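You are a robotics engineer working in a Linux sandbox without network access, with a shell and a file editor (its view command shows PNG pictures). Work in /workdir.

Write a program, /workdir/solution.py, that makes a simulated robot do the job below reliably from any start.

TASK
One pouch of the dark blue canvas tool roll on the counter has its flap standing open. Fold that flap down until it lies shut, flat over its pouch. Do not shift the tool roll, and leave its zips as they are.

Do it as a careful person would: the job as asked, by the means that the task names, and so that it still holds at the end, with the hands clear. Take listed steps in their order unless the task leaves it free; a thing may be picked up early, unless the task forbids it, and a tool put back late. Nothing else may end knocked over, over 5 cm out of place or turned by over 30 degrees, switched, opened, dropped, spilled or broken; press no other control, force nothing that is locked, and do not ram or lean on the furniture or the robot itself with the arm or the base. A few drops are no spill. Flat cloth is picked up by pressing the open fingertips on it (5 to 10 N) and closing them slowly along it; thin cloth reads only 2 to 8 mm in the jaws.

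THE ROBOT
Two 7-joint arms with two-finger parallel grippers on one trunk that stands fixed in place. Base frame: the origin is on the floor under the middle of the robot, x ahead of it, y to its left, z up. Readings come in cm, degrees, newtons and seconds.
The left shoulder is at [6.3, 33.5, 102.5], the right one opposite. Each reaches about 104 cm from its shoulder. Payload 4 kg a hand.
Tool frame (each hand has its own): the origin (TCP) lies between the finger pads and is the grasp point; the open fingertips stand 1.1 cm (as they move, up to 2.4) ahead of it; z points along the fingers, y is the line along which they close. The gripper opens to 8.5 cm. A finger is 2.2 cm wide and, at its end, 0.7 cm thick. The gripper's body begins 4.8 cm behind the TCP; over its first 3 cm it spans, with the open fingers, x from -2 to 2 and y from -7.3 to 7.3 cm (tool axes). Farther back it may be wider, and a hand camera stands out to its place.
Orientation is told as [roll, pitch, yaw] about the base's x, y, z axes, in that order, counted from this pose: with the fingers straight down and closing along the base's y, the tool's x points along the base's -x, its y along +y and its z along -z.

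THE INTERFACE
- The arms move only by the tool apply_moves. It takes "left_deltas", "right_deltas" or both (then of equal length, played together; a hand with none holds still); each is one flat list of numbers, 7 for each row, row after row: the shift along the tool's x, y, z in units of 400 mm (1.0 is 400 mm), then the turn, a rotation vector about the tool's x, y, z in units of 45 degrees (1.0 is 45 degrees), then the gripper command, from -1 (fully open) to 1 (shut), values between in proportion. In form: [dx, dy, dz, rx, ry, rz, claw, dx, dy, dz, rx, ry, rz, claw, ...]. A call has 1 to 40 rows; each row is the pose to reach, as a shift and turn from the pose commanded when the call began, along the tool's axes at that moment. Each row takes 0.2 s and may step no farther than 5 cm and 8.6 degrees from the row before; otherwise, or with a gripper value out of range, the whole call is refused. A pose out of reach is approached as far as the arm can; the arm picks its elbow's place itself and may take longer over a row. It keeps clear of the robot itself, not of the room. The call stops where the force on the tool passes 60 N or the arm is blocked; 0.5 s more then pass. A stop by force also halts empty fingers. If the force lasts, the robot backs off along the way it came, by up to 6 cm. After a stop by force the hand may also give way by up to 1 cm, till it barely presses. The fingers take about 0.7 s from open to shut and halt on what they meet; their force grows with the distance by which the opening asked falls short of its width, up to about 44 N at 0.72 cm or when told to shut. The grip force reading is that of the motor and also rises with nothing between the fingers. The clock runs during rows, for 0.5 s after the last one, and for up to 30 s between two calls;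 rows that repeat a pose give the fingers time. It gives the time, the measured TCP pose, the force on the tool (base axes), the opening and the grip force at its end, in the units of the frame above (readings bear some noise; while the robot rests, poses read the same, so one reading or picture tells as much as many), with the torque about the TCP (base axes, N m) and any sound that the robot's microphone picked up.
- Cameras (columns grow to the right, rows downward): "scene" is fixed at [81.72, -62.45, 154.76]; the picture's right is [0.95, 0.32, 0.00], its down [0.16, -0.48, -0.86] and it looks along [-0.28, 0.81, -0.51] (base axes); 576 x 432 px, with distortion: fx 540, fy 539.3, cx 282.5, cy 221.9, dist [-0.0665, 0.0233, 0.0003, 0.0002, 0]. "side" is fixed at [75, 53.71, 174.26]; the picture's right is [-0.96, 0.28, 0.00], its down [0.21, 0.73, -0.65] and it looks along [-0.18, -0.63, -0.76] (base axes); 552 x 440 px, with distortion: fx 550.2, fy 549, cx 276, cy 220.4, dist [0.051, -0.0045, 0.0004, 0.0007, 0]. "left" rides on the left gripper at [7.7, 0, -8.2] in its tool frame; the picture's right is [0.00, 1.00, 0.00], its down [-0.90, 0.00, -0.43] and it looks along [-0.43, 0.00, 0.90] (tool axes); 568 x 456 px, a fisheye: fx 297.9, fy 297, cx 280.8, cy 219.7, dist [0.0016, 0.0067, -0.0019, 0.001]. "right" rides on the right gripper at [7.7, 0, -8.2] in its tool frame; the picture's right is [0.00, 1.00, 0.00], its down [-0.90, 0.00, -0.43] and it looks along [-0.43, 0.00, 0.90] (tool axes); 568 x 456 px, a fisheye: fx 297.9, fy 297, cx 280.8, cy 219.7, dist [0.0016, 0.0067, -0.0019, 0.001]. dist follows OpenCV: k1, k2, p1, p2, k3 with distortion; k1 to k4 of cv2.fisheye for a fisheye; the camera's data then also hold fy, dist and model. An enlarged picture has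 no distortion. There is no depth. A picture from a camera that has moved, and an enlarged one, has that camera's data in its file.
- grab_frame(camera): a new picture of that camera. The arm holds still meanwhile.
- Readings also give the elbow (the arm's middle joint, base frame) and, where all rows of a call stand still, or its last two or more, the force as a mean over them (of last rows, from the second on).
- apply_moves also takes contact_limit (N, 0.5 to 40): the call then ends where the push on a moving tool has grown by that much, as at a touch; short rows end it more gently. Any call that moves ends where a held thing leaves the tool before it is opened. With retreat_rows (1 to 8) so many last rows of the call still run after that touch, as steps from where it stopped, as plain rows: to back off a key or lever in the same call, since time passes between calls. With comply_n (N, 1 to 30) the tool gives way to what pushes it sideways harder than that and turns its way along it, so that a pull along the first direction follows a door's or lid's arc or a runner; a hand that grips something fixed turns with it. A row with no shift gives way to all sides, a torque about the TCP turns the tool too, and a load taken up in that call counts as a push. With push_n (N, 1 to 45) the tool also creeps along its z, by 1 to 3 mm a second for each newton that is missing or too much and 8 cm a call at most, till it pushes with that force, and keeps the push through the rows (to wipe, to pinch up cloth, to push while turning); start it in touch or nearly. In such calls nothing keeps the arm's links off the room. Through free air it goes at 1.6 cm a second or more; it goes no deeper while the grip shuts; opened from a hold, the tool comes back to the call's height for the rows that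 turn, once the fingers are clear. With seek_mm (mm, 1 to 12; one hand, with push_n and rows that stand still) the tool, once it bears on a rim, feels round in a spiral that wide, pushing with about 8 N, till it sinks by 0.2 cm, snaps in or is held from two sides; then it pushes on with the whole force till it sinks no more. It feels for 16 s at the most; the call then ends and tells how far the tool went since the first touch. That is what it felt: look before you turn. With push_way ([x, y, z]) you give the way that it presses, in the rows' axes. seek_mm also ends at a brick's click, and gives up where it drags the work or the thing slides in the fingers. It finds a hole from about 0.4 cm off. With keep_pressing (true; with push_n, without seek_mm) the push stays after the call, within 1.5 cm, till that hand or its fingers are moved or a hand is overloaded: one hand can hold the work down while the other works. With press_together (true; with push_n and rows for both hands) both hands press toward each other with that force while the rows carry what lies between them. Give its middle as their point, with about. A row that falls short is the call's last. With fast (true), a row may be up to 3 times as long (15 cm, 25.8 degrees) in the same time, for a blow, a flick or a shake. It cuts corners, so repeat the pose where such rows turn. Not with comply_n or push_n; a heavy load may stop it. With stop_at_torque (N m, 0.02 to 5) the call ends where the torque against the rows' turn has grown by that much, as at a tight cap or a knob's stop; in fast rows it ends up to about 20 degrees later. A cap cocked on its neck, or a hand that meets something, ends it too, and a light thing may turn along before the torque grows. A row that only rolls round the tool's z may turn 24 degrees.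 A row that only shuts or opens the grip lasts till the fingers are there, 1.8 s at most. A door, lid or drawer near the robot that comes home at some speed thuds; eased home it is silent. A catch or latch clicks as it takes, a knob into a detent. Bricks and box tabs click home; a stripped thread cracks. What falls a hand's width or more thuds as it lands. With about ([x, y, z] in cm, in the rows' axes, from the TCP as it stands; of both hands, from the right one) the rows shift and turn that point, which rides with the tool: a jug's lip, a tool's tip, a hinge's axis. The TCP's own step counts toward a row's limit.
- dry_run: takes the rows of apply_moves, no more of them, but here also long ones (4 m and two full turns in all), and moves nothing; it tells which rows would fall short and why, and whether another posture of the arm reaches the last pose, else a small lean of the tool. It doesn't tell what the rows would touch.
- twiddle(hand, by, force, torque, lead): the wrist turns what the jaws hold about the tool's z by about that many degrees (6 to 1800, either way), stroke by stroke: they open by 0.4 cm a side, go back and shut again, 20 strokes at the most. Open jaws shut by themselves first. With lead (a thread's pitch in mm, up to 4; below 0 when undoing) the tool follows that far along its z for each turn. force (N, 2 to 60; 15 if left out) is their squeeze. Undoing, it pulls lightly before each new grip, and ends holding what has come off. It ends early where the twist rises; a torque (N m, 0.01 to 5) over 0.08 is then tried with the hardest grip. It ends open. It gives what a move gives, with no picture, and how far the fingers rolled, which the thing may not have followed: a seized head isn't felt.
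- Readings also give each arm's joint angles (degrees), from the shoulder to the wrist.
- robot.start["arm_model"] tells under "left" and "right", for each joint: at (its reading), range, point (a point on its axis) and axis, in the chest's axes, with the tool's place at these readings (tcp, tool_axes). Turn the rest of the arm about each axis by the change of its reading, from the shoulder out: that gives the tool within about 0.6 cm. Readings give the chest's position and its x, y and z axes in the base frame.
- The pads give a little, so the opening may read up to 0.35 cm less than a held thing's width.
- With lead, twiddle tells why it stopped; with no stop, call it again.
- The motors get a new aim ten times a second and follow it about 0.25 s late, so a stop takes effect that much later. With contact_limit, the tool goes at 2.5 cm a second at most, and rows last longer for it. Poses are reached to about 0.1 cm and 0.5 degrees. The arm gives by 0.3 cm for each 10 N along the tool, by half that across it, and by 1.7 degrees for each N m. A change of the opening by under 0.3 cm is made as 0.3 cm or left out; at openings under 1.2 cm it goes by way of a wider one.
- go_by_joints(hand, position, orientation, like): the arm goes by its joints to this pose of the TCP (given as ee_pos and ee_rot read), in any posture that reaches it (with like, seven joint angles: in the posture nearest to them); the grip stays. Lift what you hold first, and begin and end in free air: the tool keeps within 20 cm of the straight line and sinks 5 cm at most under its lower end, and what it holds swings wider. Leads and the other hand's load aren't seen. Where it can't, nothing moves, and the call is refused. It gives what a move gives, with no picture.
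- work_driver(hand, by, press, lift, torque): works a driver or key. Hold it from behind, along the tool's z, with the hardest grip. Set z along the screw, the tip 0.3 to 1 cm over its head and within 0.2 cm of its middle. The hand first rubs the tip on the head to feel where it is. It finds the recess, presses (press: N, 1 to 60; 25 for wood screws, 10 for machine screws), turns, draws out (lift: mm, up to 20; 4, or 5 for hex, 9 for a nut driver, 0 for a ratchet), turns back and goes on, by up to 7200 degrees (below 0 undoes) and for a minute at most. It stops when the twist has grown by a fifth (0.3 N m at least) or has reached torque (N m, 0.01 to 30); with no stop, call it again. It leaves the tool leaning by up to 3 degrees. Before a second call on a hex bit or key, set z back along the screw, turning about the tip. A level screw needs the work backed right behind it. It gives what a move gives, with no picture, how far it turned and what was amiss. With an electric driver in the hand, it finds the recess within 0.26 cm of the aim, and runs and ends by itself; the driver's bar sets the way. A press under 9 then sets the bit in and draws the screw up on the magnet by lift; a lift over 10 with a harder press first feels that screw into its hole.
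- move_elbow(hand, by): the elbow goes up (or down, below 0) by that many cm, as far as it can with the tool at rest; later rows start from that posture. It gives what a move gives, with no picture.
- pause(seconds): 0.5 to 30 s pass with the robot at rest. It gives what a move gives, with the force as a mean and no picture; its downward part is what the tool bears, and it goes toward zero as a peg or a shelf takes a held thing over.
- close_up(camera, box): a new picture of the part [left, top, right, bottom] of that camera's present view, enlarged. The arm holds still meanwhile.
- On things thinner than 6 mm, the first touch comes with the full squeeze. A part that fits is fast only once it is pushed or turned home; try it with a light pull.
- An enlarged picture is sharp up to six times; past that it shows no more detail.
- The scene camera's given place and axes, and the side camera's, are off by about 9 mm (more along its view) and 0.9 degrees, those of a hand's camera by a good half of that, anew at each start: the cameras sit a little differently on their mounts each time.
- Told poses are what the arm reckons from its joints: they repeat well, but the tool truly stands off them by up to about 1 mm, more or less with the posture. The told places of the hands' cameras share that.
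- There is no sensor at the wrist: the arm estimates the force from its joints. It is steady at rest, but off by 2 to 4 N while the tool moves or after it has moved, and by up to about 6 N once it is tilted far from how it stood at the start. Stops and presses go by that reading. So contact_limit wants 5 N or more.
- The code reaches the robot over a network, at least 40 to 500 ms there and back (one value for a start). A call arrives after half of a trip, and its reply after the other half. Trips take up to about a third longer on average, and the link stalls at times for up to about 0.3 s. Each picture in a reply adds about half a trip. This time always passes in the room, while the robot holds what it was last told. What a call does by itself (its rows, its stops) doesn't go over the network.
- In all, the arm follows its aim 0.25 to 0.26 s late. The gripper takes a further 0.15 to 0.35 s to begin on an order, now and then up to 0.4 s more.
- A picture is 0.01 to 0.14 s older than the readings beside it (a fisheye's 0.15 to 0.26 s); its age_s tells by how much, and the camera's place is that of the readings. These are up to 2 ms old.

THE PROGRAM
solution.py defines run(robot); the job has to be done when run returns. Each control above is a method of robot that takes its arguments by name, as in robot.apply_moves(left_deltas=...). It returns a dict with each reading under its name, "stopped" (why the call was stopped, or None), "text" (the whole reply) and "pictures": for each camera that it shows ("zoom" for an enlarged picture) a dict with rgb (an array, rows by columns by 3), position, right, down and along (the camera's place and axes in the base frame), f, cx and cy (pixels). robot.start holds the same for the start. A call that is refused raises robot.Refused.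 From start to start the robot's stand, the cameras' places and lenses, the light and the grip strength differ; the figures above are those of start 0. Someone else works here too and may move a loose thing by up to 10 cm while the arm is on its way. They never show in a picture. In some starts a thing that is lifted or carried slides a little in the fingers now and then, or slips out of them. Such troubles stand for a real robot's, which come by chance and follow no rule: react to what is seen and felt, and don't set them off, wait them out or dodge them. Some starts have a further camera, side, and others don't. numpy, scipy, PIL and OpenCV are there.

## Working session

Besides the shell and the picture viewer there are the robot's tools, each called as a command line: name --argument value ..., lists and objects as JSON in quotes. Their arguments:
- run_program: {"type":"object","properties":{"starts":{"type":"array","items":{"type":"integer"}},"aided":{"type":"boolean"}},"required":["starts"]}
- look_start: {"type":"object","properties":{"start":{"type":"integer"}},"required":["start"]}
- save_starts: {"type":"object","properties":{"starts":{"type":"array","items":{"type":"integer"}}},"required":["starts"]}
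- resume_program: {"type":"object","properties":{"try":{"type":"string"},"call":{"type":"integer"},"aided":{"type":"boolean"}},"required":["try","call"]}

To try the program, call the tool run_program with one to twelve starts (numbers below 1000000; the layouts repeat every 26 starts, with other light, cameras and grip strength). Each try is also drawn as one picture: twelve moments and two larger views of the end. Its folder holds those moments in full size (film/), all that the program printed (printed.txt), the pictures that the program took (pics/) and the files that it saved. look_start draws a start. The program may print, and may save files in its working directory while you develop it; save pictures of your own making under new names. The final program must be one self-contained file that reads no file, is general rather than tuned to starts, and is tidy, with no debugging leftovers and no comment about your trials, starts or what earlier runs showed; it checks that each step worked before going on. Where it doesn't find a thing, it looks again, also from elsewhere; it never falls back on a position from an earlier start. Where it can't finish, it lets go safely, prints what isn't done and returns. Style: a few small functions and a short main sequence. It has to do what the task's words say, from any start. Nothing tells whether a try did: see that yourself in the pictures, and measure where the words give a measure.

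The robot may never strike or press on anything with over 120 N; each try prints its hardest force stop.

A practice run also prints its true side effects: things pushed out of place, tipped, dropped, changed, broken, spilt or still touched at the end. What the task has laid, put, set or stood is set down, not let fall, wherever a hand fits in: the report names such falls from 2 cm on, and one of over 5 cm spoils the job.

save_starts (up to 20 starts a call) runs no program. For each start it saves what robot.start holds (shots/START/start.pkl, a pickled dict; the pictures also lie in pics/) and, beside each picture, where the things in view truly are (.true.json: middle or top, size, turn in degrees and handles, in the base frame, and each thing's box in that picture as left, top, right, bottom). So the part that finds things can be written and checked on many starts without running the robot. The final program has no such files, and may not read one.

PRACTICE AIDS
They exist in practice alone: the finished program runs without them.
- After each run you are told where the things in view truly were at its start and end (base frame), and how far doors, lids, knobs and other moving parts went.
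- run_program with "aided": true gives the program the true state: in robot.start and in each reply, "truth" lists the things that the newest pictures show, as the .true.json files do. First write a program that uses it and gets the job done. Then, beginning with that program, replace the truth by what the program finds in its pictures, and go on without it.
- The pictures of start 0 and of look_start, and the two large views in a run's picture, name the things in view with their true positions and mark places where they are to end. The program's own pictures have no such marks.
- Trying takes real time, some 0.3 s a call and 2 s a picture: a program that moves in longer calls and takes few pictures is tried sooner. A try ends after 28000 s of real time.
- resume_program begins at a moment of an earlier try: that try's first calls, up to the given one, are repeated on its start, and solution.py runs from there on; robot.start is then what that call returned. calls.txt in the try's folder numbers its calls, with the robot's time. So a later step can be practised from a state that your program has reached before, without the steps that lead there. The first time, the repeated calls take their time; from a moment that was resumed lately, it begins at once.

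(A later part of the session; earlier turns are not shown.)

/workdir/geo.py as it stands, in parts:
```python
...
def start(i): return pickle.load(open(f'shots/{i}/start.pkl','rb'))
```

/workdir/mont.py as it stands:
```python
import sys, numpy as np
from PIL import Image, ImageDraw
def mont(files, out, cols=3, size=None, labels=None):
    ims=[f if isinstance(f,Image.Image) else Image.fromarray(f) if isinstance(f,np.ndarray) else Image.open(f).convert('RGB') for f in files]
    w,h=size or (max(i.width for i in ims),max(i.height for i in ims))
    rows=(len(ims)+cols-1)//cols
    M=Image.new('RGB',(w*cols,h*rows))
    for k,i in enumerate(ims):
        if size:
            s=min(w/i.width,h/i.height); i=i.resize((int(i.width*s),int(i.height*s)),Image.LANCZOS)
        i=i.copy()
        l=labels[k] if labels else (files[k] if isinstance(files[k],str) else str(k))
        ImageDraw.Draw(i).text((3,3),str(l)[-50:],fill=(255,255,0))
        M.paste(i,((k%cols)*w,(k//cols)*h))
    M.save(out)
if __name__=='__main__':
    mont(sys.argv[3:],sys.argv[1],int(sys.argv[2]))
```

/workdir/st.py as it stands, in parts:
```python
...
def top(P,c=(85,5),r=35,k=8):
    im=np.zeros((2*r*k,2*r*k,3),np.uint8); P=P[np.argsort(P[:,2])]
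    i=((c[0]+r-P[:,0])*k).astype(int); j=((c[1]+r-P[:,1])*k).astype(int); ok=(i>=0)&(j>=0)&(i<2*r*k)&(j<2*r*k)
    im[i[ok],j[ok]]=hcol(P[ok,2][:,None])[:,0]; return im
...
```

View /workdir/v/a.png

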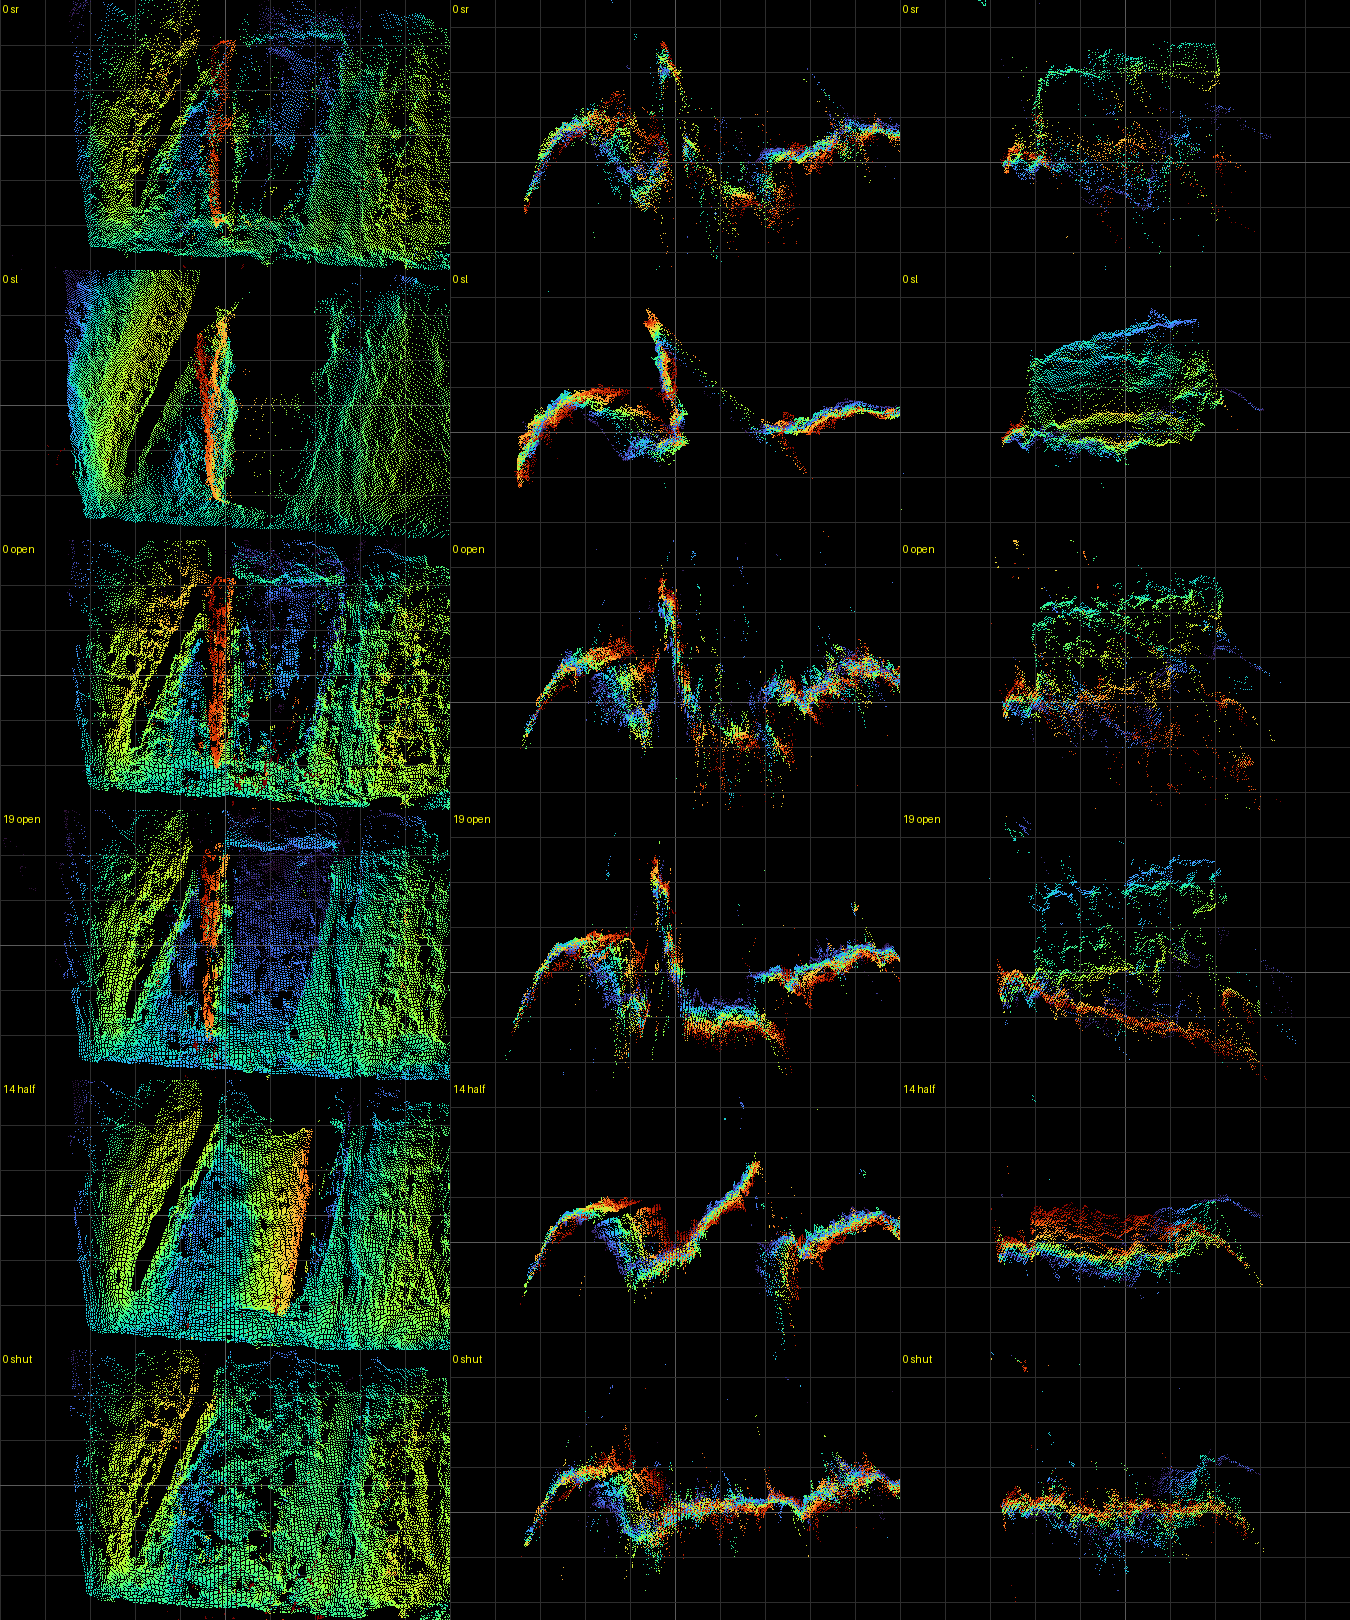

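```bash
cd /workdir; cat > solution.py <<'E'
"""Fold the standing flap of the dark blue tool roll down over its pouch.

The hand cameras map the roll by stereo. The flap is the steep sheet that stands out of it, and
its pouch is the hollow beside it. Shut fingertips lead the flap round its hinge and pat it down.
Lengths are in cm and angles in degrees, in the base frame.
"""
from collections import namedtuple

import cv2
import numpy as np
from scipy import ndimage
from scipy.spatial.transform import Rotation

UP = np.array([0.0, 0.0, 1.0])
FINGERS_DOWN = np.diag([-1.0, 1.0, -1.0])
CAMERA = np.array([7.7, 0.0, -8.2])     # the hand camera's place in the tool frame
FINGERTIP = 2.4                         # shut fingertips stand this far ahead of the TCP
OPEN, SHUT = -1.0, 1.0
VIEW_LEAN = 55
# Places to search from: reach ahead, height, and how far each hand is turned inward.
LOOKOUTS = ((50, 126, 15), (55, 130, 25), (45, 128, -10), (45, 128, -40))
# For each try at folding: where the tips bear, as a share of the flap's width, and the force limit.
STROKES = ((0.70, 8), (0.60, 10), (0.78, 12))

Scan = namedtuple("Scan", "view points cloth roll")
Sheet = namedtuple("Sheet", "top along rise")
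Flap = namedtuple("Flap", "hinge along forward width angle")


class NotDone(Exception):
    """The job cannot be carried on."""


def unit(vector):
    return np.asarray(vector, float) / np.linalg.norm(vector)


def bearing(vector):
    return np.degrees(np.arctan2(vector[1], vector[0]))


def leaning(heading, lean):
    """Tool axes with the fingers leaning from straight down toward a heading, camera on top."""
    return Rotation.from_euler("yz", [180 - lean, heading], degrees=True).as_matrix() @ np.diag([-1.0, -1.0, 1.0])


# ---------------------------------------------------------------- moving

class Arm:
    """One arm, moved along straight lines between poses given as (position, tool axes)."""

    def __init__(self, robot, hand):
        self.robot, self.hand, self.reading, self.claw = robot, hand, robot.start, OPEN
        self.model = robot.start["arm_model"][hand]
        chest = np.array(robot.start["chest axes"]).T
        self.shoulder = robot.start["chest position"] + chest @ self.model["point"][1]
        self.side = np.sign(self.shoulder[1])

    def pose(self):
        turn = Rotation.from_euler("xyz", self.reading[f"{self.hand}_ee_rot"], degrees=True)
        return np.array(self.reading[f"{self.hand}_ee_pos"], float), turn.as_matrix() @ FINGERS_DOWN

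    def rows(self, path, step):
        origin, frame = place, axes = self.pose()
        rows = []
        for goal, goal_axes in path:
            turn = Rotation.from_matrix(axes.T @ goal_axes).as_rotvec()
            count = int(max(np.linalg.norm(goal - place) / step, np.degrees(np.linalg.norm(turn)) / 7)) + 1
            for share in np.arange(1, count + 1) / count:
                shift = frame.T @ (place + share * (goal - place) - origin)
                twist = Rotation.from_matrix(frame.T @ axes) * Rotation.from_rotvec(share * turn)
                rows.append([*shift / 40, *twist.as_rotvec(degrees=True) / 45, self.claw])
            place, axes = goal, goal_axes
        return {f"{self.hand}_deltas": np.ravel(rows + rows[-1:]).tolist()}

    def move(self, path, step=3.5, **options):
        """Follow the path; tell whether the hand got to its end."""
        self.reading = self.robot.apply_moves(**self.rows(path, step), **options)
        return not self.reading["stopped"] and np.linalg.norm(self.pose()[0] - path[-1][0]) < 1.0

    def travel(self, place, axes):
        """Go through free air, where any stop means that something is in the way."""
        arrived = self.move([(place, axes)])
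        if self.reading["stopped"]:
            raise NotDone(f"the {self.hand} arm was stopped: {self.reading['stopped']}")
        return arrived

    def reaches(self, path):
        reply = self.robot.dry_run(**self.rows(path, 100))
        print(reply)
        return "short" not in reply["text"]

    def picture(self):
        return self.robot.grab_frame(camera=self.hand)["pictures"][self.hand]

    def lookout(self, ahead, height, inward):
        return np.array([ahead, self.side * 19.0, height]), leaning(-self.side * inward, VIEW_LEAN)

    def turn_camera_up(self):
        """Roll the hand by half a turn, the way that takes the last joint away from its end."""
        way = np.sign(self.model["at"][-1] * self.model["axis"][-1][2])
        for heading in (180 - 90 * way, 0):
            if not self.travel(np.array([41.0, self.side * 22, 124.0]), leaning(heading, 0)):
                raise NotDone(f"the {self.hand} hand did not turn its camera up")

    def back_off(self):
        """Lift the fingers up and back from whatever they are near."""
        place, axes = self.pose()
        self.move([(place + 8 * UP - 3 * axes[:, 2], axes)], step=2)

    def park(self):
        self.travel(*self.lookout(*LOOKOUTS[0]))


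# ---------------------------------------------------------------- seeing

def camera_axes(view):
    return np.array([view["right"], view["down"], view["along"]], float)


def lens_gain(view, angle):
    return np.polyval([*view["dist"][::-1], 1.0], angle ** 2)


def project(view, points):
    """The pixels at which a hand's fisheye camera sees these points."""
    x, y, z = np.moveaxis((points - view["position"]) @ camera_axes(view).T, -1, 0)
    radius = np.hypot(x, y) + 1e-9
    angle = np.arctan2(radius, z)
    scale = angle * lens_gain(view, angle) / radius
    return np.stack([view["cx"] + view["f"] * x * scale,
                     view["cy"] + view["fy"] * y * scale], -1).astype(np.float32)


def rays(view, stride=1):
    """The lines of sight of the picture's pixels, on a grid that is coarser by stride."""
    height, width = view["rgb"].shape[:2]
    u, v = np.meshgrid(*[(np.arange(n // stride) + 0.5) * n / (n // stride) - 0.5 for n in (width, height)])
    x, y = (u - view["cx"]) / view["f"], (v - view["cy"]) / view["fy"]
    angle = radius = np.hypot(x, y) + 1e-9
    for _ in range(8):
        angle = radius / lens_gain(view, angle)
    scale = np.sin(angle) / radius
    return np.stack([x * scale, y * scale, np.cos(angle)], -1) @ camera_axes(view)


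def grey(view):
    return np.log(cv2.GaussianBlur(view["rgb"].astype(np.float32).mean(2), (0, 0), 0.8) + 12)


def likeness(image, other, pixels):
    """Local correlation of an image with another one that is sampled at the given pixels."""
    def mean(values):
        return cv2.blur(values, (9, 9))

    def spread(values):
        return np.sqrt(np.maximum(mean(values ** 2) - mean(values) ** 2, 0) + 1e-4)

    other = cv2.remap(other, pixels, None, cv2.INTER_LINEAR)
    return (mean(image * other) - mean(image) * mean(other)) / (spread(image) * spread(other))


def stereo(view, others, near=18.0, far=110.0):
    """Sweep through the distances; give each pixel's point, and a mask of the trustworthy ones."""
    origin, image, coarse = view["position"], grey(view), rays(view, 4)
    images = [grey(other) for other in others]
    step = 0.7 / (view["f"] * max(3.0, *(np.linalg.norm(other["position"] - origin) for other in others)))
    nearness = np.arange(1 / far, 1 / near, step)
    scores = np.empty((len(nearness), *image.shape), np.float32)
    for k, value in enumerate(nearness):
        maps = [cv2.resize(project(other, origin + coarse / value), image.shape[::-1]) for other in others]
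        each = np.array([likeness(image, *pair) for pair in zip(images, maps)])
        scores[k] = (each.sum(0) - each.min(0)) / (len(others) - 1)     # the worst view may be hidden
    best = scores.argmax(0).clip(1, len(nearness) - 2)
    below, peak, above = (np.take_along_axis(scores, (best + k)[None], 0)[0] for k in (-1, 0, 1))
    level = best + np.clip(0.5 * (below - above) / np.minimum(below - 2 * peak + above, -1e-6), -1, 1)
    patches = np.where((peak > 0.55) & (peak >= np.maximum(below, above)), 16 * level, -1).astype(np.int16)
    cv2.filterSpeckles(patches, -1, 120, 20)
    return origin + rays(view) / (nearness[0] + step * level)[..., None], patches >= 0


def dark_blue(view):
    """Mask of the dark blue pixels, judged against the picture's brightest surfaces."""
    rgb = cv2.GaussianBlur(view["rgb"].astype(np.float32), (0, 0), 1.5) + 3
    level = rgb.mean(2)
    rgb /= np.median(rgb[level >= np.percentile(level, 80)], 0)
    return (rgb[..., 2] > 1.25 * rgb[..., 0]) & (rgb.mean(2) < 0.65)


def thin_out(points, least):
    """One mean point for each cubic centimetre that holds enough points."""
    _, cell, count = np.unique(np.floor(points).astype(int), axis=0, return_inverse=True, return_counts=True)
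    means = np.column_stack([np.bincount(cell.ravel(), column) / count for column in points.T])
    return means[count >= least]


def roll_points(blue):
    """Of the blue points, the patch that covers most ground: blue cabinet fronts cover little."""
    points = thin_out(blue, 3) if len(blue) else blue
    if len(points) < 300:
        return np.empty((0, 3))
    cell = tuple(((points - points.min(0)) // 2).astype(int).T)
    grid = np.zeros(np.max(cell, 1) + 1, bool)
    grid[cell] = True
    labels, count = ndimage.label(ndimage.binary_dilation(grid), np.ones((3, 3, 3)))
    labels *= grid
    widest = max(range(1, count + 1), key=lambda label: (labels == label).any(2).sum())
    points = points[labels[cell] == widest]
    return points[points[:, 2] > np.median(points[:, 2]) - 8]


def scan(arm, place, axes):
    """Map the roll from five pictures, taken in a small cross that ends at the given pose."""
    views = []
    for offset in ((0, 5), (4, 0), (0, -5), (-4, 0), (0, 0)):
        arm.travel(place + axes[:, :2] @ offset, axes)
        views.append(arm.picture())
    points, sure = stereo(views[-1], views[:-1])
    cloth = sure & dark_blue(views[-1])
    return Scan(views[-1], points, cloth, roll_points(points[cloth]))


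def lies_as_scanned(earlier, view):
    """Whether a new picture shows most of the cloth where an earlier scan had it."""
    match = likeness(grey(earlier.view), grey(view), project(view, earlier.points))
    return np.mean(match[earlier.cloth] > 0.5) > 0.4


# ---------------------------------------------------------------- finding the flap

def height_over_body(roll):
    """Each point's height over the plane in which most of the roll's upper side lies."""
    terms = np.column_stack([roll[:, :2] - roll[:, :2].mean(0), np.ones(len(roll))])
    height = roll[:, 2] - np.median(roll[:, 2])
    for _ in range(4):
        body = np.abs(height) < 4
        height = roll[:, 2] - terms @ np.linalg.lstsq(terms[body], roll[body, 2], rcond=None)[0]
    return height


def steep_patch(points, weights):
    """Mask of the points on the steep plane that bears the most weight."""
    best = np.zeros(len(points), bool)
    for a, b, c in points[np.random.default_rng(0).integers(len(points), size=(3000, 3))]:
        normal = np.cross(b - a, c - a)
        size = np.linalg.norm(normal)
        if size > 5 and abs(normal[2]) < 0.6 * size:
            near = np.abs((points - a) @ normal) < 0.8 * size
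            if weights[near].sum() > weights[best].sum():
                best = near
    return best


def find_sheet(roll):
    """The sheet that stands out of the roll: its top edge's middle and its two directions."""
    if len(roll) < 300:
        return None
    height = height_over_body(roll)
    points, height = roll[height > 2], height[height > 2]
    if np.sum(height > 6) < 15:
        return None
    patch = steep_patch(points, height)
    points, height = points[patch], height[patch]
    if np.sum(height > 6) < 15:
        return None
    centre = points.mean(0)
    normal = np.linalg.svd(points - centre, full_matrices=False)[2][2]
    along = unit(np.cross(UP, normal))
    along *= np.sign(along @ centre)
    rise = unit(UP - normal * normal[2])
    station, reach = (points - centre) @ along, (points - centre) @ rise
    first, last = np.percentile(station[height > 5], [3, 97])
    middle = (first + last) / 2
    central = np.abs(station - middle) < 3
    if last - first < 8 or central.sum() < 8:
        return None
    return Sheet(centre + middle * along + np.percentile(reach[central], 95) * rise, along, rise)


def profile(roll, origin, along, forward, length):
    """The roll's height in strips 1 cm wide, going forward from origin; NaN where it is unseen."""
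    near = roll[np.abs((roll - origin) @ along) < 4]
    strip = np.floor((near - origin) @ forward)
    return np.array([np.median(near[strip == k, 2]) if np.sum(strip == k) >= 3 else np.nan
                     for k in range(length)])


def hollow(roll, sheet, forward):
    """The hollow on one side of the sheet: its depth and its far lip's distance and height."""
    low = roll[np.abs((roll - sheet.top) @ np.cross(sheet.along, sheet.rise)) > 1.5]
    heights = profile(low, sheet.top, sheet.along, forward, 20)
    steps = []
    for k in range(4, len(heights) - 2):
        floor, lip = heights[max(k - 5, 1):k], heights[k:k + 2]
        if np.isfinite(floor).sum() >= 2 and np.isfinite(lip).all():
            steps.append((lip.min() - np.nanmedian(floor), k, lip.mean()))
    return max(steps, default=(0, 0, 0))
E
cat > t3.py <<'E'
from solution import *
import pickle,os,sys
from t2 import frame
np.set_printoptions(precision=1,suppress=True,linewidth=220)
print(leaning(20,50)); import mv; print(mv.axes(20,50))
for s in [0,1,3,5,7,10,14,19]:
    D=pickle.load(open(f'runs/007_start{s}/views.pkl','rb'))
    if not os.path.exists(f'v/d{s}.pkl'):
        pickle.dump({k:stereo(D[k][0],D[k][1:]) for k in ('sr','sl','open','half','shut')},open(f'v/d{s}.pkl','wb'))
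    C=pickle.load(open(f'v/d{s}.pkl','rb')); c,F=frame(D['truth']); R={}
    for k,(P,ok) in C.items(): R[k]=roll_points(P[ok&dark_blue(D[k][0])])
    R['both']=np.vstack([R['sr'],R['sl']]); R['all']=np.vstack([R['both'],R['open']])
    for k,r in R.items():
        sh=find_sheet(r)
        if sh is None: print(s,k,len(r),None); continue
        print(s,k,len(r),'top',sh.top-c, F@(sh.top-c),'head %.1f ang %.1f'%(bearing(sh.along),np.degrees(np.arctan2(sh.rise[2],sh.rise@F[0]))))
        if k=='all':
            f=np.cross(sh.along,UP)
            for g in (f,-f): print('    ',profile(R['open'],sh.top,sh.along,g,18)-c[2],np.array(hollow(R['open'],sh,g))-[0,0,c[2]])
E
python3 t3.py
```

```text
[[ 0.6  0.3  0.7]
 [ 0.2 -0.9  0.3]
 [ 0.8  0.  -0.6]]
[[ 0.6  0.3  0.7]
 [ 0.2 -0.9  0.3]
 [ 0.8  0.  -0.6]]
0 sr 2635 top [-1.9 -0.4 11.3] [-1.2  1.  11.4] head 39.0 ang 106.2
0 sl 2268 top [-3.6  0.1 13. ] [-2.8  0.6 13.2] head 43.0 ang 103.8
0 open 3429 top [-1.8  0.1 13.1] [-1.4  1.8 13. ] head 41.4 ang 104.4
0 half 3066 top [ 0.7 -5.4 10.8] [ 4.1 -1.1 11.3] head 49.7 ang 72.9
0 shut 2950 None
0 both 4903 top [-2.5 -0.4 11.9] [-1.6  0.7 12. ] head 44.1 ang 97.1
0 all 8332 top [-2.  -0.6 11.8] [-1.1  0.8 11.9] head 45.3 ang 95.4
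     [ 9.8  4.4  0.8 -1.8 -2.6 -0.9 -3.3 -3.6 -3.1 -2.3 -4.2 -3.2  0.7  0.1 -0.5 -0.2  0.7  1.5] [ 3.3 12.   0.4]
     [10.5 -2.2 -3.  -1.3 -0.   1.1  2.4  4.7  4.2  4.3  3.7  3.3  1.8  1.  -2.1 -3.3  nan  nan] [4.2 7.  4.4]
1 sr 2619 top [-2.3 -0.2 11.4] [-1.6  0.8 11.5] head 38.2 ang 110.8
1 sl 2119 top [-3.  -0.6 12.7] [-1.8  0.4 12.9] head 41.1 ang 107.1
1 open 3353 top [-2.3 -0.7 12. ] [-1.2  0.7 12.2] head 43.7 ang 100.0
1 half 2918 top [ 4.8 -7.3  8.4] [ 8.5 -0.4  8.7] head 55.7 ang 49.1
1 shut 2872 None
1 both 4738 top [-2.7 -0.3 12.6] [-1.8  0.8 12.7] head 40.3 ang 107.8
1 all 8091 top [-2.5 -0.2 12.7] [-1.7  1.  12.8] head 40.4 ang 107.0
     [11.2  8.7  2.  -2.3 -3.7 -4.2 -4.1 -3.8 -4.2 -3.9 -4.  -4.6 -1.1 -0.2 -0.4 -0.8  0.4  0.8] [ 3.6 13.  -0.3]
     [ 2.8 -3.5 -2.4 -0.   0.7  2.7  4.9  3.9  4.7  3.9  3.6  3.   1.5  0.7 -2.6 -4.2  nan  nan] [3.9 5.  3.8]
3 sr 2689 top [-1.7 -0.8 11.1] [-0.7  0.7 11.2] head 39.8 ang 110.0
3 sl 2367 top [-2.8 -0.3 12. ] [-1.9  0.6 12.2] head 41.4 ang 104.6
3 open 3054 top [-1.6 -0.2 12.8] [-1.   1.6 12.7] head 42.3 ang 100.4
3 half 3006 top [ 1.3 -5.3 10.5] [ 4.5 -0.7 10.9] head 49.4 ang 71.1
3 shut 2827 None
3 both 5056 top [-2.1 -0.6 12. ] [-1.2  0.9 12.1] head 43.2 ang 100.2
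3 all 8110 top [-1.9 -0.5 12.2] [-1.   1.1 12.3] head 43.3 ang 99.1
     [10.3  2.9  1.6 -2.6 -3.4 -3.3 -3.5 -3.6 -3.4 -3.7 -3.4 -1.   0.1  0.5 -0.3  0.2  0.8  1. ] [ 3.5 12.   0.3]
     [ 6.3 -2.1 -2.8 -0.2 -0.   2.   4.9  4.4  4.2  4.1  3.5  2.8  1.9  0.8 -2.7 -2.9  nan  nan] [4.6 6.  4.6]
5 sr 2359 top [-1.9 -1.3  9.5] [-0.6 -0.   9.8] head 39.9 ang 111.1
5 sl 2074 top [-3.1 -1.7 11.2] [-1.2 -0.8 11.6] head 39.2 ang 104.0
5 open 2995 top [-1.9 -0.6 11.1] [-1.1  0.8 11.2] head 43.8 ang 100.3
5 half 2908 top [ 0.8 -5.5 10.3] [ 4.3 -1.2 10.9] head 49.2 ang 74.1
5 shut 2634 None
5 both 4433 top [-2.4 -0.9 11. ] [-1.2  0.2 11.3] head 39.5 ang 106.2
5 all 7428 top [-2.1 -0.5 11.5] [-1.2  0.8 11.7] head 40.5 ang 103.9
     [ 9.1  3.  -2.1 -4.1 -4.3 -4.9 -4.8 -4.5 -4.4 -4.8 -4.6 -2.  -0.8 -0.5 -1.1 -1.1 -0.4  0.1] [ 3.8 12.  -0.6]
     [ 5.1 -3.  -3.7 -1.2 -0.2  1.2  3.7  3.1  3.1  2.9  2.7  2.3  1.4 -0.2 -3.6 -4.2  nan  nan] [4.3 6.  3.4]
7 sr 2383 top [-3.1 -0.6 13.4] [-2.   0.5 13.6] head 41.8 ang 103.6
7 sl 2049 top [-4.  -1.2 11.9] [-2.2 -0.8 12.4] head 41.1 ang 106.5
7 open 3064 top [-2.2 -0.4 13.2] [-1.4  1.1 13.2] head 43.7 ang 99.3
7 half 2950 top [ 1.4 -7.5  8.9] [ 6.  -2.5  9.7] head 54.6 ang 58.4
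7 shut 2591 None
7 both 4432 top [-3.7 -1.1 12. ] [-2.  -0.6 12.4] head 41.4 ang 105.1
7 all 7496 top [-2.9 -0.5 12.5] [-1.8  0.5 12.7] head 41.1 ang 103.8
     [10.8  7.6  2.5 -2.1 -3.1 -3.7 -4.1 -3.6 -3.6 -3.5 -3.1 -3.1 -1.  -0.  -0.3 -0.8 -0.   0.9] [ 2.9 13.  -0.1]
     [ 4.  -3.  -2.8 -0.1  1.1  2.5  4.7  4.3  4.5  3.9  3.5  2.9  1.7  1.1 -2.8 -3.   nan  nan] [4.4 6.  4.5]
10 sr 2524 top [-2.1 -0.8 10.4] [-1.   0.3 10.6] head 37.0 ang 114.1
10 sl 2137 top [-3.3 -1.7 10.9] [-1.4 -1.  11.4] head 41.2 ang 104.8
10 open 3416 top [-1.9 -0.6 10.9] [-1.   0.7 11. ] head 40.8 ang 102.6
10 half 2920 top [ 2.2 -7.5  8.8] [ 6.6 -2.1  9.5] head 53.0 ang 58.7
10 shut 2637 None
10 both 4661 top [-2.6 -1.1 11.1] [-1.2 -0.1 11.3] head 40.8 ang 103.8
10 all 8077 top [-2.4 -1.1 11. ] [-1.   0.1 11.2] head 42.0 ang 102.2
     [ 8.7  3.9 -0.9 -3.2 -3.2 -3.9 -3.8 -3.4 -3.2 -3.3 -4.4 -1.9 -0.7  0.7 -1.5 -1.4  1.2  1.9] [ 2.7 16.   1.6]
     [ 7.1 -3.2 -3.2 -1.5 -0.2  1.   4.2  4.2  3.6  3.9  3.   2.6  0.6 -0.5 -2.5 -4.3  nan  nan] [5.6 6.  4.2]
14 sr 2523 top [-2.  -1.7  9. ] [-0.3 -0.6  9.3] head 41.9 ang 104.5
14 sl 2237 top [-2.6 -1.2 10.7] [-1.2 -0.2 11. ] head 40.0 ang 105.9
14 open 2995 top [-2.  -0.6 12.9] [-1.1  1.1 13. ] head 43.4 ang 99.3
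14 half 2913 top [ 5.2 -7.7  7.9] [ 9.  -0.5  8.2] head 55.7 ang 49.0
14 shut 2636 None
14 both 4760 top [-2.6 -1.6 10.5] [-0.8 -0.6 10.8] head 42.5 ang 102.7
14 all 7755 top [-2.2 -1.1 11.6] [-0.9  0.3 11.8] head 43.2 ang 101.3
     [ 9.   2.5 -1.2 -3.3 -3.9 -4.  -4.  -3.8 -3.8 -4.1 -3.2 -0.9  0.4 -0.3 -0.8 -0.3  0.4  1.2] [ 3.5 12.   0.1]
     [11.1 -2.5 -2.2  0.   0.3  2.   4.4  3.7  3.6  3.6  3.3  3.   1.8  0.1 -2.5 -3.5  nan  nan] [3.7 6.  4. ]
19 sr 2746 top [-2.3 -0.4 11.1] [-1.5  0.6 11.2] head 43.6 ang 99.9
19 sl 2368 top [-1.7 -0.7 11. ] [-0.8  0.8 11.1] head 40.1 ang 104.2
19 open 3271 top [-2.1  1.1 12.1] [-2.3  2.1 11.9] head 40.7 ang 101.0
19 half 3004 top [ 0.5 -4.6  9.2] [ 3.4 -1.   9.6] head 48.5 ang 73.2
19 shut 2897 None
19 both 5114 top [-2.1 -0.5 11. ] [-1.2  0.7 11.1] head 42.2 ang 105.7
19 all 8385 top [-2.1  0.2 11.5] [-1.7  1.3 11.5] head 42.4 ang 109.2
     [ 7.   0.7 -2.  -4.8 -5.1 -6.1 -5.3 -5.  -4.9 -5.2 -5.  -1.5 -0.8 -0.7 -2.  -0.9 -0.3  0.2] [ 4.1 12.  -0.7]
     [10.9 -3.2 -4.2 -2.7 -2.  -0.   3.2  2.9  2.9  3.3  2.9  2.4  0.6 -0.9 -3.8 -4.4 -5.3  nan] [5.6 6.  3. ]
```

```bash
cd /workdir; wc -l solution.py; python3 - <<'E'
s=open('solution.py').read()
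i=s.index('def hollow(')
s=s[:i]+'''def find_flap(roll, sheet):
    """Hinge the sheet. Its pouch is the hollow on its lower side; shut, it lies level with the lip."""
    beside = roll[np.abs((roll - sheet.top) @ np.cross(sheet.along, sheet.rise)) > 1.5]
    sides = []
    for forward in (np.cross(sheet.along, UP), np.cross(UP, sheet.along)):
        heights = profile(beside, sheet.top, sheet.along, forward, 20)
        if np.isfinite(heights[3:10]).sum() < 2:
            return None
        sides.append((np.nanmedian(heights[3:10]), forward, heights))
    (floor, forward, heights), (other, _, _) = sorted(sides, key=lambda side: side[0])
    lip = heights[7:][heights[7:] > floor + 2][:5]
    if other - floor < 2 or len(lip) < 3:
        return None
    width = (sheet.top[2] - np.median(lip)) / sheet.rise[2]
    if not 6 < width < 20:
        return None
    angle = np.degrees(np.arctan2(sheet.rise[2], sheet.rise @ forward))
    return Flap(sheet.top - width * sheet.rise, sheet.along, forward, width, angle)


def lies_shut(roll, flap):
    """Whether nothing stands out of the roll any more and cloth covers the pouch level with its lip."""
    heights = profile(roll, flap.hinge, flap.along, flap.forward, int(0.85 * flap.width))[2:] - flap.hinge[2]
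    level = np.abs(heights[np.isfinite(heights)]) < 1.8
    return find_sheet(roll) is None and level.sum() >= max(3, 0.75 * len(level))


# ---------------------------------------------------------------- the job

def search(arms):
    """Look about with both hands till the standing flap shows."""
    for lookout in LOOKOUTS:
        rolls = [scan(arm, *arm.lookout(*lookout)).roll for arm in arms]
        for roll in (np.vstack(rolls), *rolls):
            sheet = find_sheet(roll)
            if sheet is not None:
                return sheet
    raise NotDone("no standing flap was found on a dark blue tool roll")


def measure(arms):
    """Look along the flap, which shows both sides of it. Give the flap and the scan with its arm and pose."""
    for back, aside in ((26, 0), (30, 5), (30, -5)):
        sheet = search(arms)
        axes = leaning(bearing(sheet.along), VIEW_LEAN)
        place = sheet.top - back * sheet.along + aside * axes[:, 1] + 25 * UP - axes @ CAMERA
        eye = min(arms, key=lambda arm: np.linalg.norm(place - 30 * axes[:, 2] - arm.shoulder))
        seen = scan(eye, place, axes)
        closer = find_sheet(seen.roll)
        flap = closer and find_flap(seen.roll, closer)
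        if flap and np.linalg.norm(closer.top - sheet.top) < 4:
            return flap, Watch(eye, (place, axes), seen)
    raise NotDone("the flap's hinge and pouch could not be made out")


def stroke(flap, share, axes):
    """TCP poses: over the flap's back, down behind it, round the hinge, and down onto the pouch."""
    def at(angle, radius=share * flap.width):
        turn = np.radians(angle)
        return flap.hinge + radius * (np.cos(turn) * flap.forward + np.sin(turn) * UP) - FINGERTIP * axes[:, 2]

    behind = at(flap.angle + 20, share * flap.width + 1.5)
    arc = [(at(angle), axes) for angle in np.linspace(flap.angle, 20, 9)]
    return (behind + 9 * UP, axes), (behind, axes), arc, (at(0) - 3 * UP, axes)


def plan(arms, flap, share):
    """Choose the arm that comes from behind the flap, with its hand as upright as its reach allows."""
    spot = flap.hinge + share * flap.width * flap.forward
    for arm in sorted(arms, key=lambda arm: -unit(spot - arm.shoulder) @ flap.forward):
        for lean in (42, 48, 54, 60):
            over, behind, arc, down = poses = stroke(flap, share, leaning(bearing(spot - arm.shoulder), lean))
            if arm.reaches([over, behind, *arc, down]):
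                return arm, poses
    raise NotDone("the flap is out of reach")


def fold(arms, flap, watch, share, force):
    """Lead the flap down and pat it. Tell whether the fingertips came to rest at the pouch's lip level."""
    arm, (over, behind, arc, down) = plan(arms, flap, share)
    arm.claw = SHUT
    patted = False
    ready = arm.travel(*over) and lies_as_scanned(watch.scan, watch.arm.picture())
    if ready and arm.move([behind], 0.5, contact_limit=force) and arm.move(arc, 0.8, contact_limit=force):
        arm.move([down], 0.2, contact_limit=7)
        place, axes = arm.pose()
        tip_height = place[2] + FINGERTIP * axes[2, 2] - flap.hinge[2]
        patted = bool(arm.reading["stopped"]) and abs(tip_height) < 2.5
        print("tip", tip_height, arm.reading["left_contact_force"], arm.reading["stopped"])
    arm.back_off()
    arm.claw = OPEN
    arm.park()
    return patted


def shut_flap(arms):
    flap = watch = None
    for share, force in STROKES:
        if flap is None:
            flap, watch = measure(arms)
            print(flap)
        patted = fold(arms, flap, watch, share, force)
        after = scan(watch.arm, *watch.pose)
        in_place = lies_as_scanned(watch.scan, after.view)
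        if in_place and lies_shut(after.roll, flap):
            print("patted", patted)
            return
        if not in_place or find_sheet(after.roll) is not None and not patted:
            flap = None
    raise NotDone("the flap was not seen to lie shut")


def run(robot):
    arms = [Arm(robot, "left"), Arm(robot, "right")]
    try:
        for arm in arms:
            arm.turn_camera_up()
            arm.park()
        shut_flap(arms)
        print("Done: the flap lies shut over its pouch.")
    except (NotDone, robot.Refused) as reason:
        print(f"Not done, the flap may still stand open: {reason}")
'''
s=s.replace('''Sheet = namedtuple(''','''Watch = namedtuple("Watch", "arm pose scan")
Sheet = namedtuple(''')
open('solution.py','w').write(s)
E
cat > t3.py <<'E'
from solution import *
import pickle,os,sys
from t2 import frame
np.set_printoptions(precision=1,suppress=True,linewidth=220)
for s in [0,1,3,5,7,10,14,19]:
    D=pickle.load(open(f'runs/007_start{s}/views.pkl','rb'))
    C=pickle.load(open(f'v/d{s}.pkl','rb')); c,F=frame(D['truth']); R={}; S={}
    for k,(P,ok) in C.items():
        m=ok&dark_blue(D[k][0]); R[k]=roll_points(P[m]); S[k]=Scan(D[k][0],P,m,R[k])
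    for k in ('open','half'):
        f=find_flap(R[k],find_sheet(R[k]))
        print(s,k,D[k+'_now'],f and (F@(f.hinge-c),round(bearing(f.forward)),round(f.width,1),round(f.angle)))
        if k=='open': f0=f
    def frac(e,v): return round(np.mean(likeness(grey(e.view),grey(v),project(v,e.points))[e.cloth]>0.5),2)
    sh=[frac(S['open']._replace(points=S['open'].points+d),D['shut'][0]) for d in ([0.7,-0.7,0],[.7,.7,0],[1.5,1.5,0],[3,3,0],[3,-3,0])]
    print('    shut?',[lies_shut(R[k],f0) for k in ('open','half','shut')],profile(R['shut'],f0.hinge,f0.along,f0.forward,int(.85*f0.width))[2:]-f0.hinge[2],'same',frac(S['open'],D['hover']),frac(S['open'],D['shut'][0]),'shifted',np.array(sh)*100)
E
python3 t3.py
```

```text
297 solution.py
0 open 94.2 (array([ 1.9, -1.5,  0.3]), -49, np.float64(13.5), 104)
0 half 66.3 None
    shut? [False, False, np.True_] [0.5 0.5 0.5 0.6 0.4 0.5 0.7 0.5 0.5] same 0.97 0.83 shifted [22. 49. 37. 27. 16.]
1 open 94.2 (array([ 1. , -2.2,  0.2]), -46, np.float64(12.5), 100)
1 half 41.6 None
    shut? [False, False, np.True_] [ 0.1 -0.2  0.1  0.5  0.4  0.4  0.2  0.4] same 0.97 0.82 shifted [23. 50. 35. 25. 16.]
3 open 94.2 (array([ 1.3, -1.4,  0.4]), -48, np.float64(12.9), 100)
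3 half 66.4 None
    shut? [False, False, np.True_] [-0.9 -0.6 -0.4 -0.5 -0.2  0.   0.1  0.2] same 0.99 0.82 shifted [30. 52. 39. 29. 20.]
5 open 94.2 (array([ 1.1, -2. , -0.5]), -46, np.float64(12.3), 100)
5 half 66.2 (array([ 1.6, -3.3,  1.9]), 139, np.float64(9.6), 106)
    shut? [False, False, np.True_] [-0.5 -0.2 -0.3  0.1  0.4  0.3  0.3  0.6] same 0.98 0.82 shifted [28. 50. 36. 27. 18.]
7 open 94.2 (array([ 0.8, -2. ,  0.1]), -46, np.float64(13.7), 99)
7 half 53.5 None
    shut? [False, False, np.True_] [-0.   0.1  0.2  0.   0.5  0.3  0.4  0.5  0.4] same 0.98 0.82 shifted [28. 55. 41. 31. 20.]
10 open 94.2 (array([ 1.3, -1.8,  1.1]), -49, np.float64(10.4), 103)
10 half 52.8 None
    shut? [False, False, np.True_] [-1.4 -1.4 -1.2 -1.2 -1.2 -0.8] same 0.98 0.82 shifted [23. 48. 35. 24. 17.]
14 open 94.2 (array([ 1. , -2. ,  0.2]), -47, np.float64(13.3), 99)
14 half 40.8 None
    shut? [False, False, np.True_] [-1.1 -0.7 -0.5 -0.4 -0.2 -0.1 -0.1 -0.1 -0.1] same 0.98 0.82 shifted [28. 50. 37. 28. 19.]
19 open 94.2 (array([ 0.3, -1.2, -1. ]), -49, np.float64(13.5), 101)
19 half 66.3 (array([ 0.9, -2.8,  1.6]), 139, np.float64(8.6), 107)
    shut? [False, False, np.True_] [-0.6 -0.1 -0.2  0.3  0.4  0.   0.4  0.5  0.4] same 0.98 0.82 shifted [31. 51. 37. 29. 19.]
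```

```bash
cd /workdir; python3 - <<'E'
s=open('solution.py').read()
def rep(a,b):
    global s
    assert s.count(a)==1,a
    s=s.replace(a,b)
rep('''# Places to search from: reach ahead, height, and how far each hand is turned inward.
LOOKOUTS = ((50, 126, 15), (55, 130, 25), (45, 128, -10), (45, 128, -40))''',
'''# Places to search from: how far each hand is ahead, to its own side, up, and turned inward.
LOOKOUTS = ((50, 19, 126, 15), (56, 19, 130, 25), (48, 28, 128, -5), (40, 42, 128, -35))''')
rep('STROKES = ((0.70, 8), (0.60, 10), (0.78, 12))','STROKES = ((0.64, 8), (0.64, 9), (0.55, 10), (0.72, 12))')
rep('''    def lookout(self, ahead, height, inward):
        return np.array([ahead, self.side * 19.0, height]), leaning(-self.side * inward, VIEW_LEAN)''',
'''    def lookout(self, ahead, aside, height, inward):
        return np.array([ahead, self.side * aside, height]), leaning(-self.side * inward, VIEW_LEAN)''')
rep('''        origin, frame = place, axes = self.pose()
        rows = []
''','''        origin, frame = place, axes = self.pose()
        length = np.linalg.norm(np.diff([origin] + [goal for goal, _ in path], axis=0), axis=1).sum()
        step = max(step, length / (MOST_ROWS - 1 - len(path)))
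        rows = []
''')
rep('VIEW_LEAN = 55\n','MOST_ROWS = 40\nVIEW_LEAN = 55\n')
rep('"top along rise"','"top foot along rise"')
rep('''    return Sheet(centre + middle * along + np.percentile(reach[central], 95) * rise, along, rise)''',
'''    top = centre + middle * along + np.percentile(reach[central], 95) * rise
    return Sheet(top, top - rise * np.percentile(height[central], 95) / rise[2], along, rise)''')
rep("its top edge's middle and its two directions","the middles of its top and foot, and its two directions")
rep('''        heights = profile(beside, sheet.top, sheet.along, forward, 20)
        if np.isfinite(heights[3:10]).sum() < 2:
            return None
        sides.append((np.nanmedian(heights[3:10]), forward, heights))''',
'''        heights = profile(beside, sheet.foot, sheet.along, forward, 18)
        if np.isfinite(heights[3:9]).sum() < 2:
            return None
        sides.append((np.nanmedian(heights[3:9]), forward, heights))''')
rep('lip = heights[7:][heights[7:] > floor + 2][:5]','lip = heights[6:][heights[6:] > floor + 2][:5]')
rep('> 0.5) > 0.4','> 0.5) > 0.6')
rep('''    return find_sheet(roll) is None and level.sum() >= max(3, 0.75 * len(level))''',
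'''    return level.sum() >= max(3, 0.75 * len(level)) and find_sheet(roll) is None''')
i=s.index('def fold(')
s=s[:i]+'''def fold(arms, flap, watch, share, force):
    """Lead the flap down and pat it. Tell whether the fingertips came to rest level with the pouch's lip."""
    arm, (over, behind, arc, down) = plan(arms, flap, share)
    arm.claw = SHUT
    try:
        if not arm.travel(*over):
            return False
        if arm is not watch.arm and not lies_as_scanned(watch.scan, watch.arm.picture()):
            return False
        if not (arm.move([behind], 0.5, contact_limit=force) and arm.move(arc, 0.8, contact_limit=force)):
            return False
        arm.move([down], 0.2, contact_limit=PAT)
        place, axes = arm.pose()
        tip = place + FINGERTIP * axes[:, 2]
        print("tip", tip - flap.hinge, tip, arm.reading["left_contact_force"], arm.reading["stopped"])
        return bool(arm.reading["stopped"]) and abs(tip[2] - flap.hinge[2]) < 2.5
    finally:
        arm.back_off()
        arm.claw = OPEN
        arm.park()


def shut_flap(arms):
    """Fold till the flap is felt and seen to lie shut; measure anew if the roll has moved meanwhile."""
    in_place = False
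    for share, force in STROKES:
        if not in_place:
            flap, watch = measure(arms)
            print(flap)
        felt = fold(arms, flap, watch, share, force)
        after = scan(watch.arm, *watch.pose)
        in_place = lies_as_scanned(watch.scan, after.view)
        print(felt, in_place, lies_shut(after.roll, flap))
        if felt and in_place and lies_shut(after.roll, flap):
            watch.arm.park()
            return
    raise NotDone("the flap was not both felt and seen to lie shut")


def run(robot):
    arms = [Arm(robot, "left"), Arm(robot, "right")]
    try:
        for arm in arms:
            arm.turn_camera_up()
            arm.park()
        shut_flap(arms)
        print("Done: the flap lies shut over its pouch.")
    except (NotDone, robot.Refused) as reason:
        print(f"Not done, the flap may still stand open: {reason}")
'''
rep('OPEN, SHUT = -1.0, 1.0\n','OPEN, SHUT = -1.0, 1.0\nPAT = 7                                 # the force that ends the last pat, in N\n')
open('solution.py','w').write(s)
E
python3 t3.py | grep -v 'shut?'
```

```text
0 open 94.2 (array([ 1.9, -1.5,  0.4]), -49, np.float64(13.4), 104)
0 half 66.3 None
1 open 94.2 (array([ 0.9, -2.2,  0.3]), -46, np.float64(12.4), 100)
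1 half 41.6 None
3 open 94.2 (array([ 1.3, -1.4,  0.4]), -48, np.float64(12.9), 100)
3 half 66.4 (array([ 0.9, -3.1,  0.7]), -41, np.float64(11.1), 71)
5 open 94.2 (array([ 1.1, -2. , -0.2]), -46, np.float64(11.9), 100)
5 half 66.2 None
7 open 94.2 (array([ 0.8, -2. ,  0.3]), -46, np.float64(13.5), 99)
7 half 53.5 (array([ 1.5, -4.6,  2.7]), 145, np.float64(8.6), 122)
10 open 94.2 (array([ 1.8, -2.3, -0.8]), -49, np.float64(12.5), 103)
10 half 52.8 None
14 open 94.2 (array([ 1. , -2. ,  0.1]), -47, np.float64(13.3), 99)
14 half 40.8 None
19 open 94.2 (array([ 0.3, -1.1, -0.9]), -49, np.float64(13.4), 101)
19 half 66.3 None
```

run_program --starts '[2]'

```text
start 2: the program ran to its end; ended at 91 s after 55 calls; force stops 0; side effects: none; picture: runs/008_start2/film.png
truly, at the start (base frame, cm): second pouch flap middle [88.3, 11.2, 102.9], turned to 94.2 degrees (shut 0.0, open 110.0); hanging loop middle [74.0, 27.4, 92.4], its own corners [[69.3, 26.3, 91.7], [71.9, 19.2, 91.9], [81.5, 30.4, 92.6], [76.9, 32.3, 92.3]], 100% lying open
truly, at the end (base frame, cm): second pouch flap middle [93.5, 8.6, 96.4], turned to -0.0 degrees (shut 0.0, open 110.0); first pouch flap middle [82.6, 19.3, 100.2], turned to -0.0 degrees (shut 0.0, open 110.0); hanging loop middle [74.0, 27.4, 92.4], its own corners [[69.3, 26.3, 91.7], [71.9, 19.2, 91.9], [81.5, 30.4, 92.6], [76.9, 32.3, 92.3]], 100% lying open
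truly, parts that move: second pouch flap turns from 0 (shut) to 110 (open) degrees: 94.2 at the start, -0 to 94.2 on the way, -0 at the end; first pouch flap turns from 0 (shut) to 110 (open) degrees: 0 at the start, 0 to 0 on the way, -0 at the end; second pouch zip slides from 0 (shut) to 203 (open) mm: 203 at the start, 203 to 203 on the way, 203 at the end; closing strap turns from 0 (shut) to 80 (open) degrees: 0.7 at the start, 0.7 to 0.7 on the way, 0.7 at the end; strap buckle turns from 0 (shut) to 50 (open) degrees: 0.1 at the start, 0.1 to 0.1 on the way, 0.1 at the end; first pouch zip slides from 0 (shut) to 212 (open) mm: -0 at the start, -0 to -0 on the way, 0 at the end; third pouch flap turns from 0 (shut) to 110 (open) degrees: -0 at the start, -0 to -0 on the way, -0 at the end; tool roll end panel turns from 0 (shut) to 25 (open) degrees: -0 at the start, -0 to -0 on the way, -0 at the end
Flap(hinge=array([87.56137551,  7.60380848, 95.10927446]), along=array([ 0.75057587,  0.66078427, -0.        ]), forward=array([ 0.66078427, -0.75057587,  0.        ]), width=np.float64(13.4501890447683), angle=np.float64(104.331704375403))
{'stopped': None, 'text': 'every row is in reach', 'every row is in reach': '', 'pictures': {}}
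tip [ 5.501337   -6.15092267  1.75127071] [93.06271251  1.45288581 96.86054517] [-0.4, 2.3, 1.2] stopped in row 12 (left hand): the force on the tool changed by as much as was asked; the commanded pose now lies on the row's line, as far along as the tool got
True True True
Done: the flap lies shut over its pouch.
```

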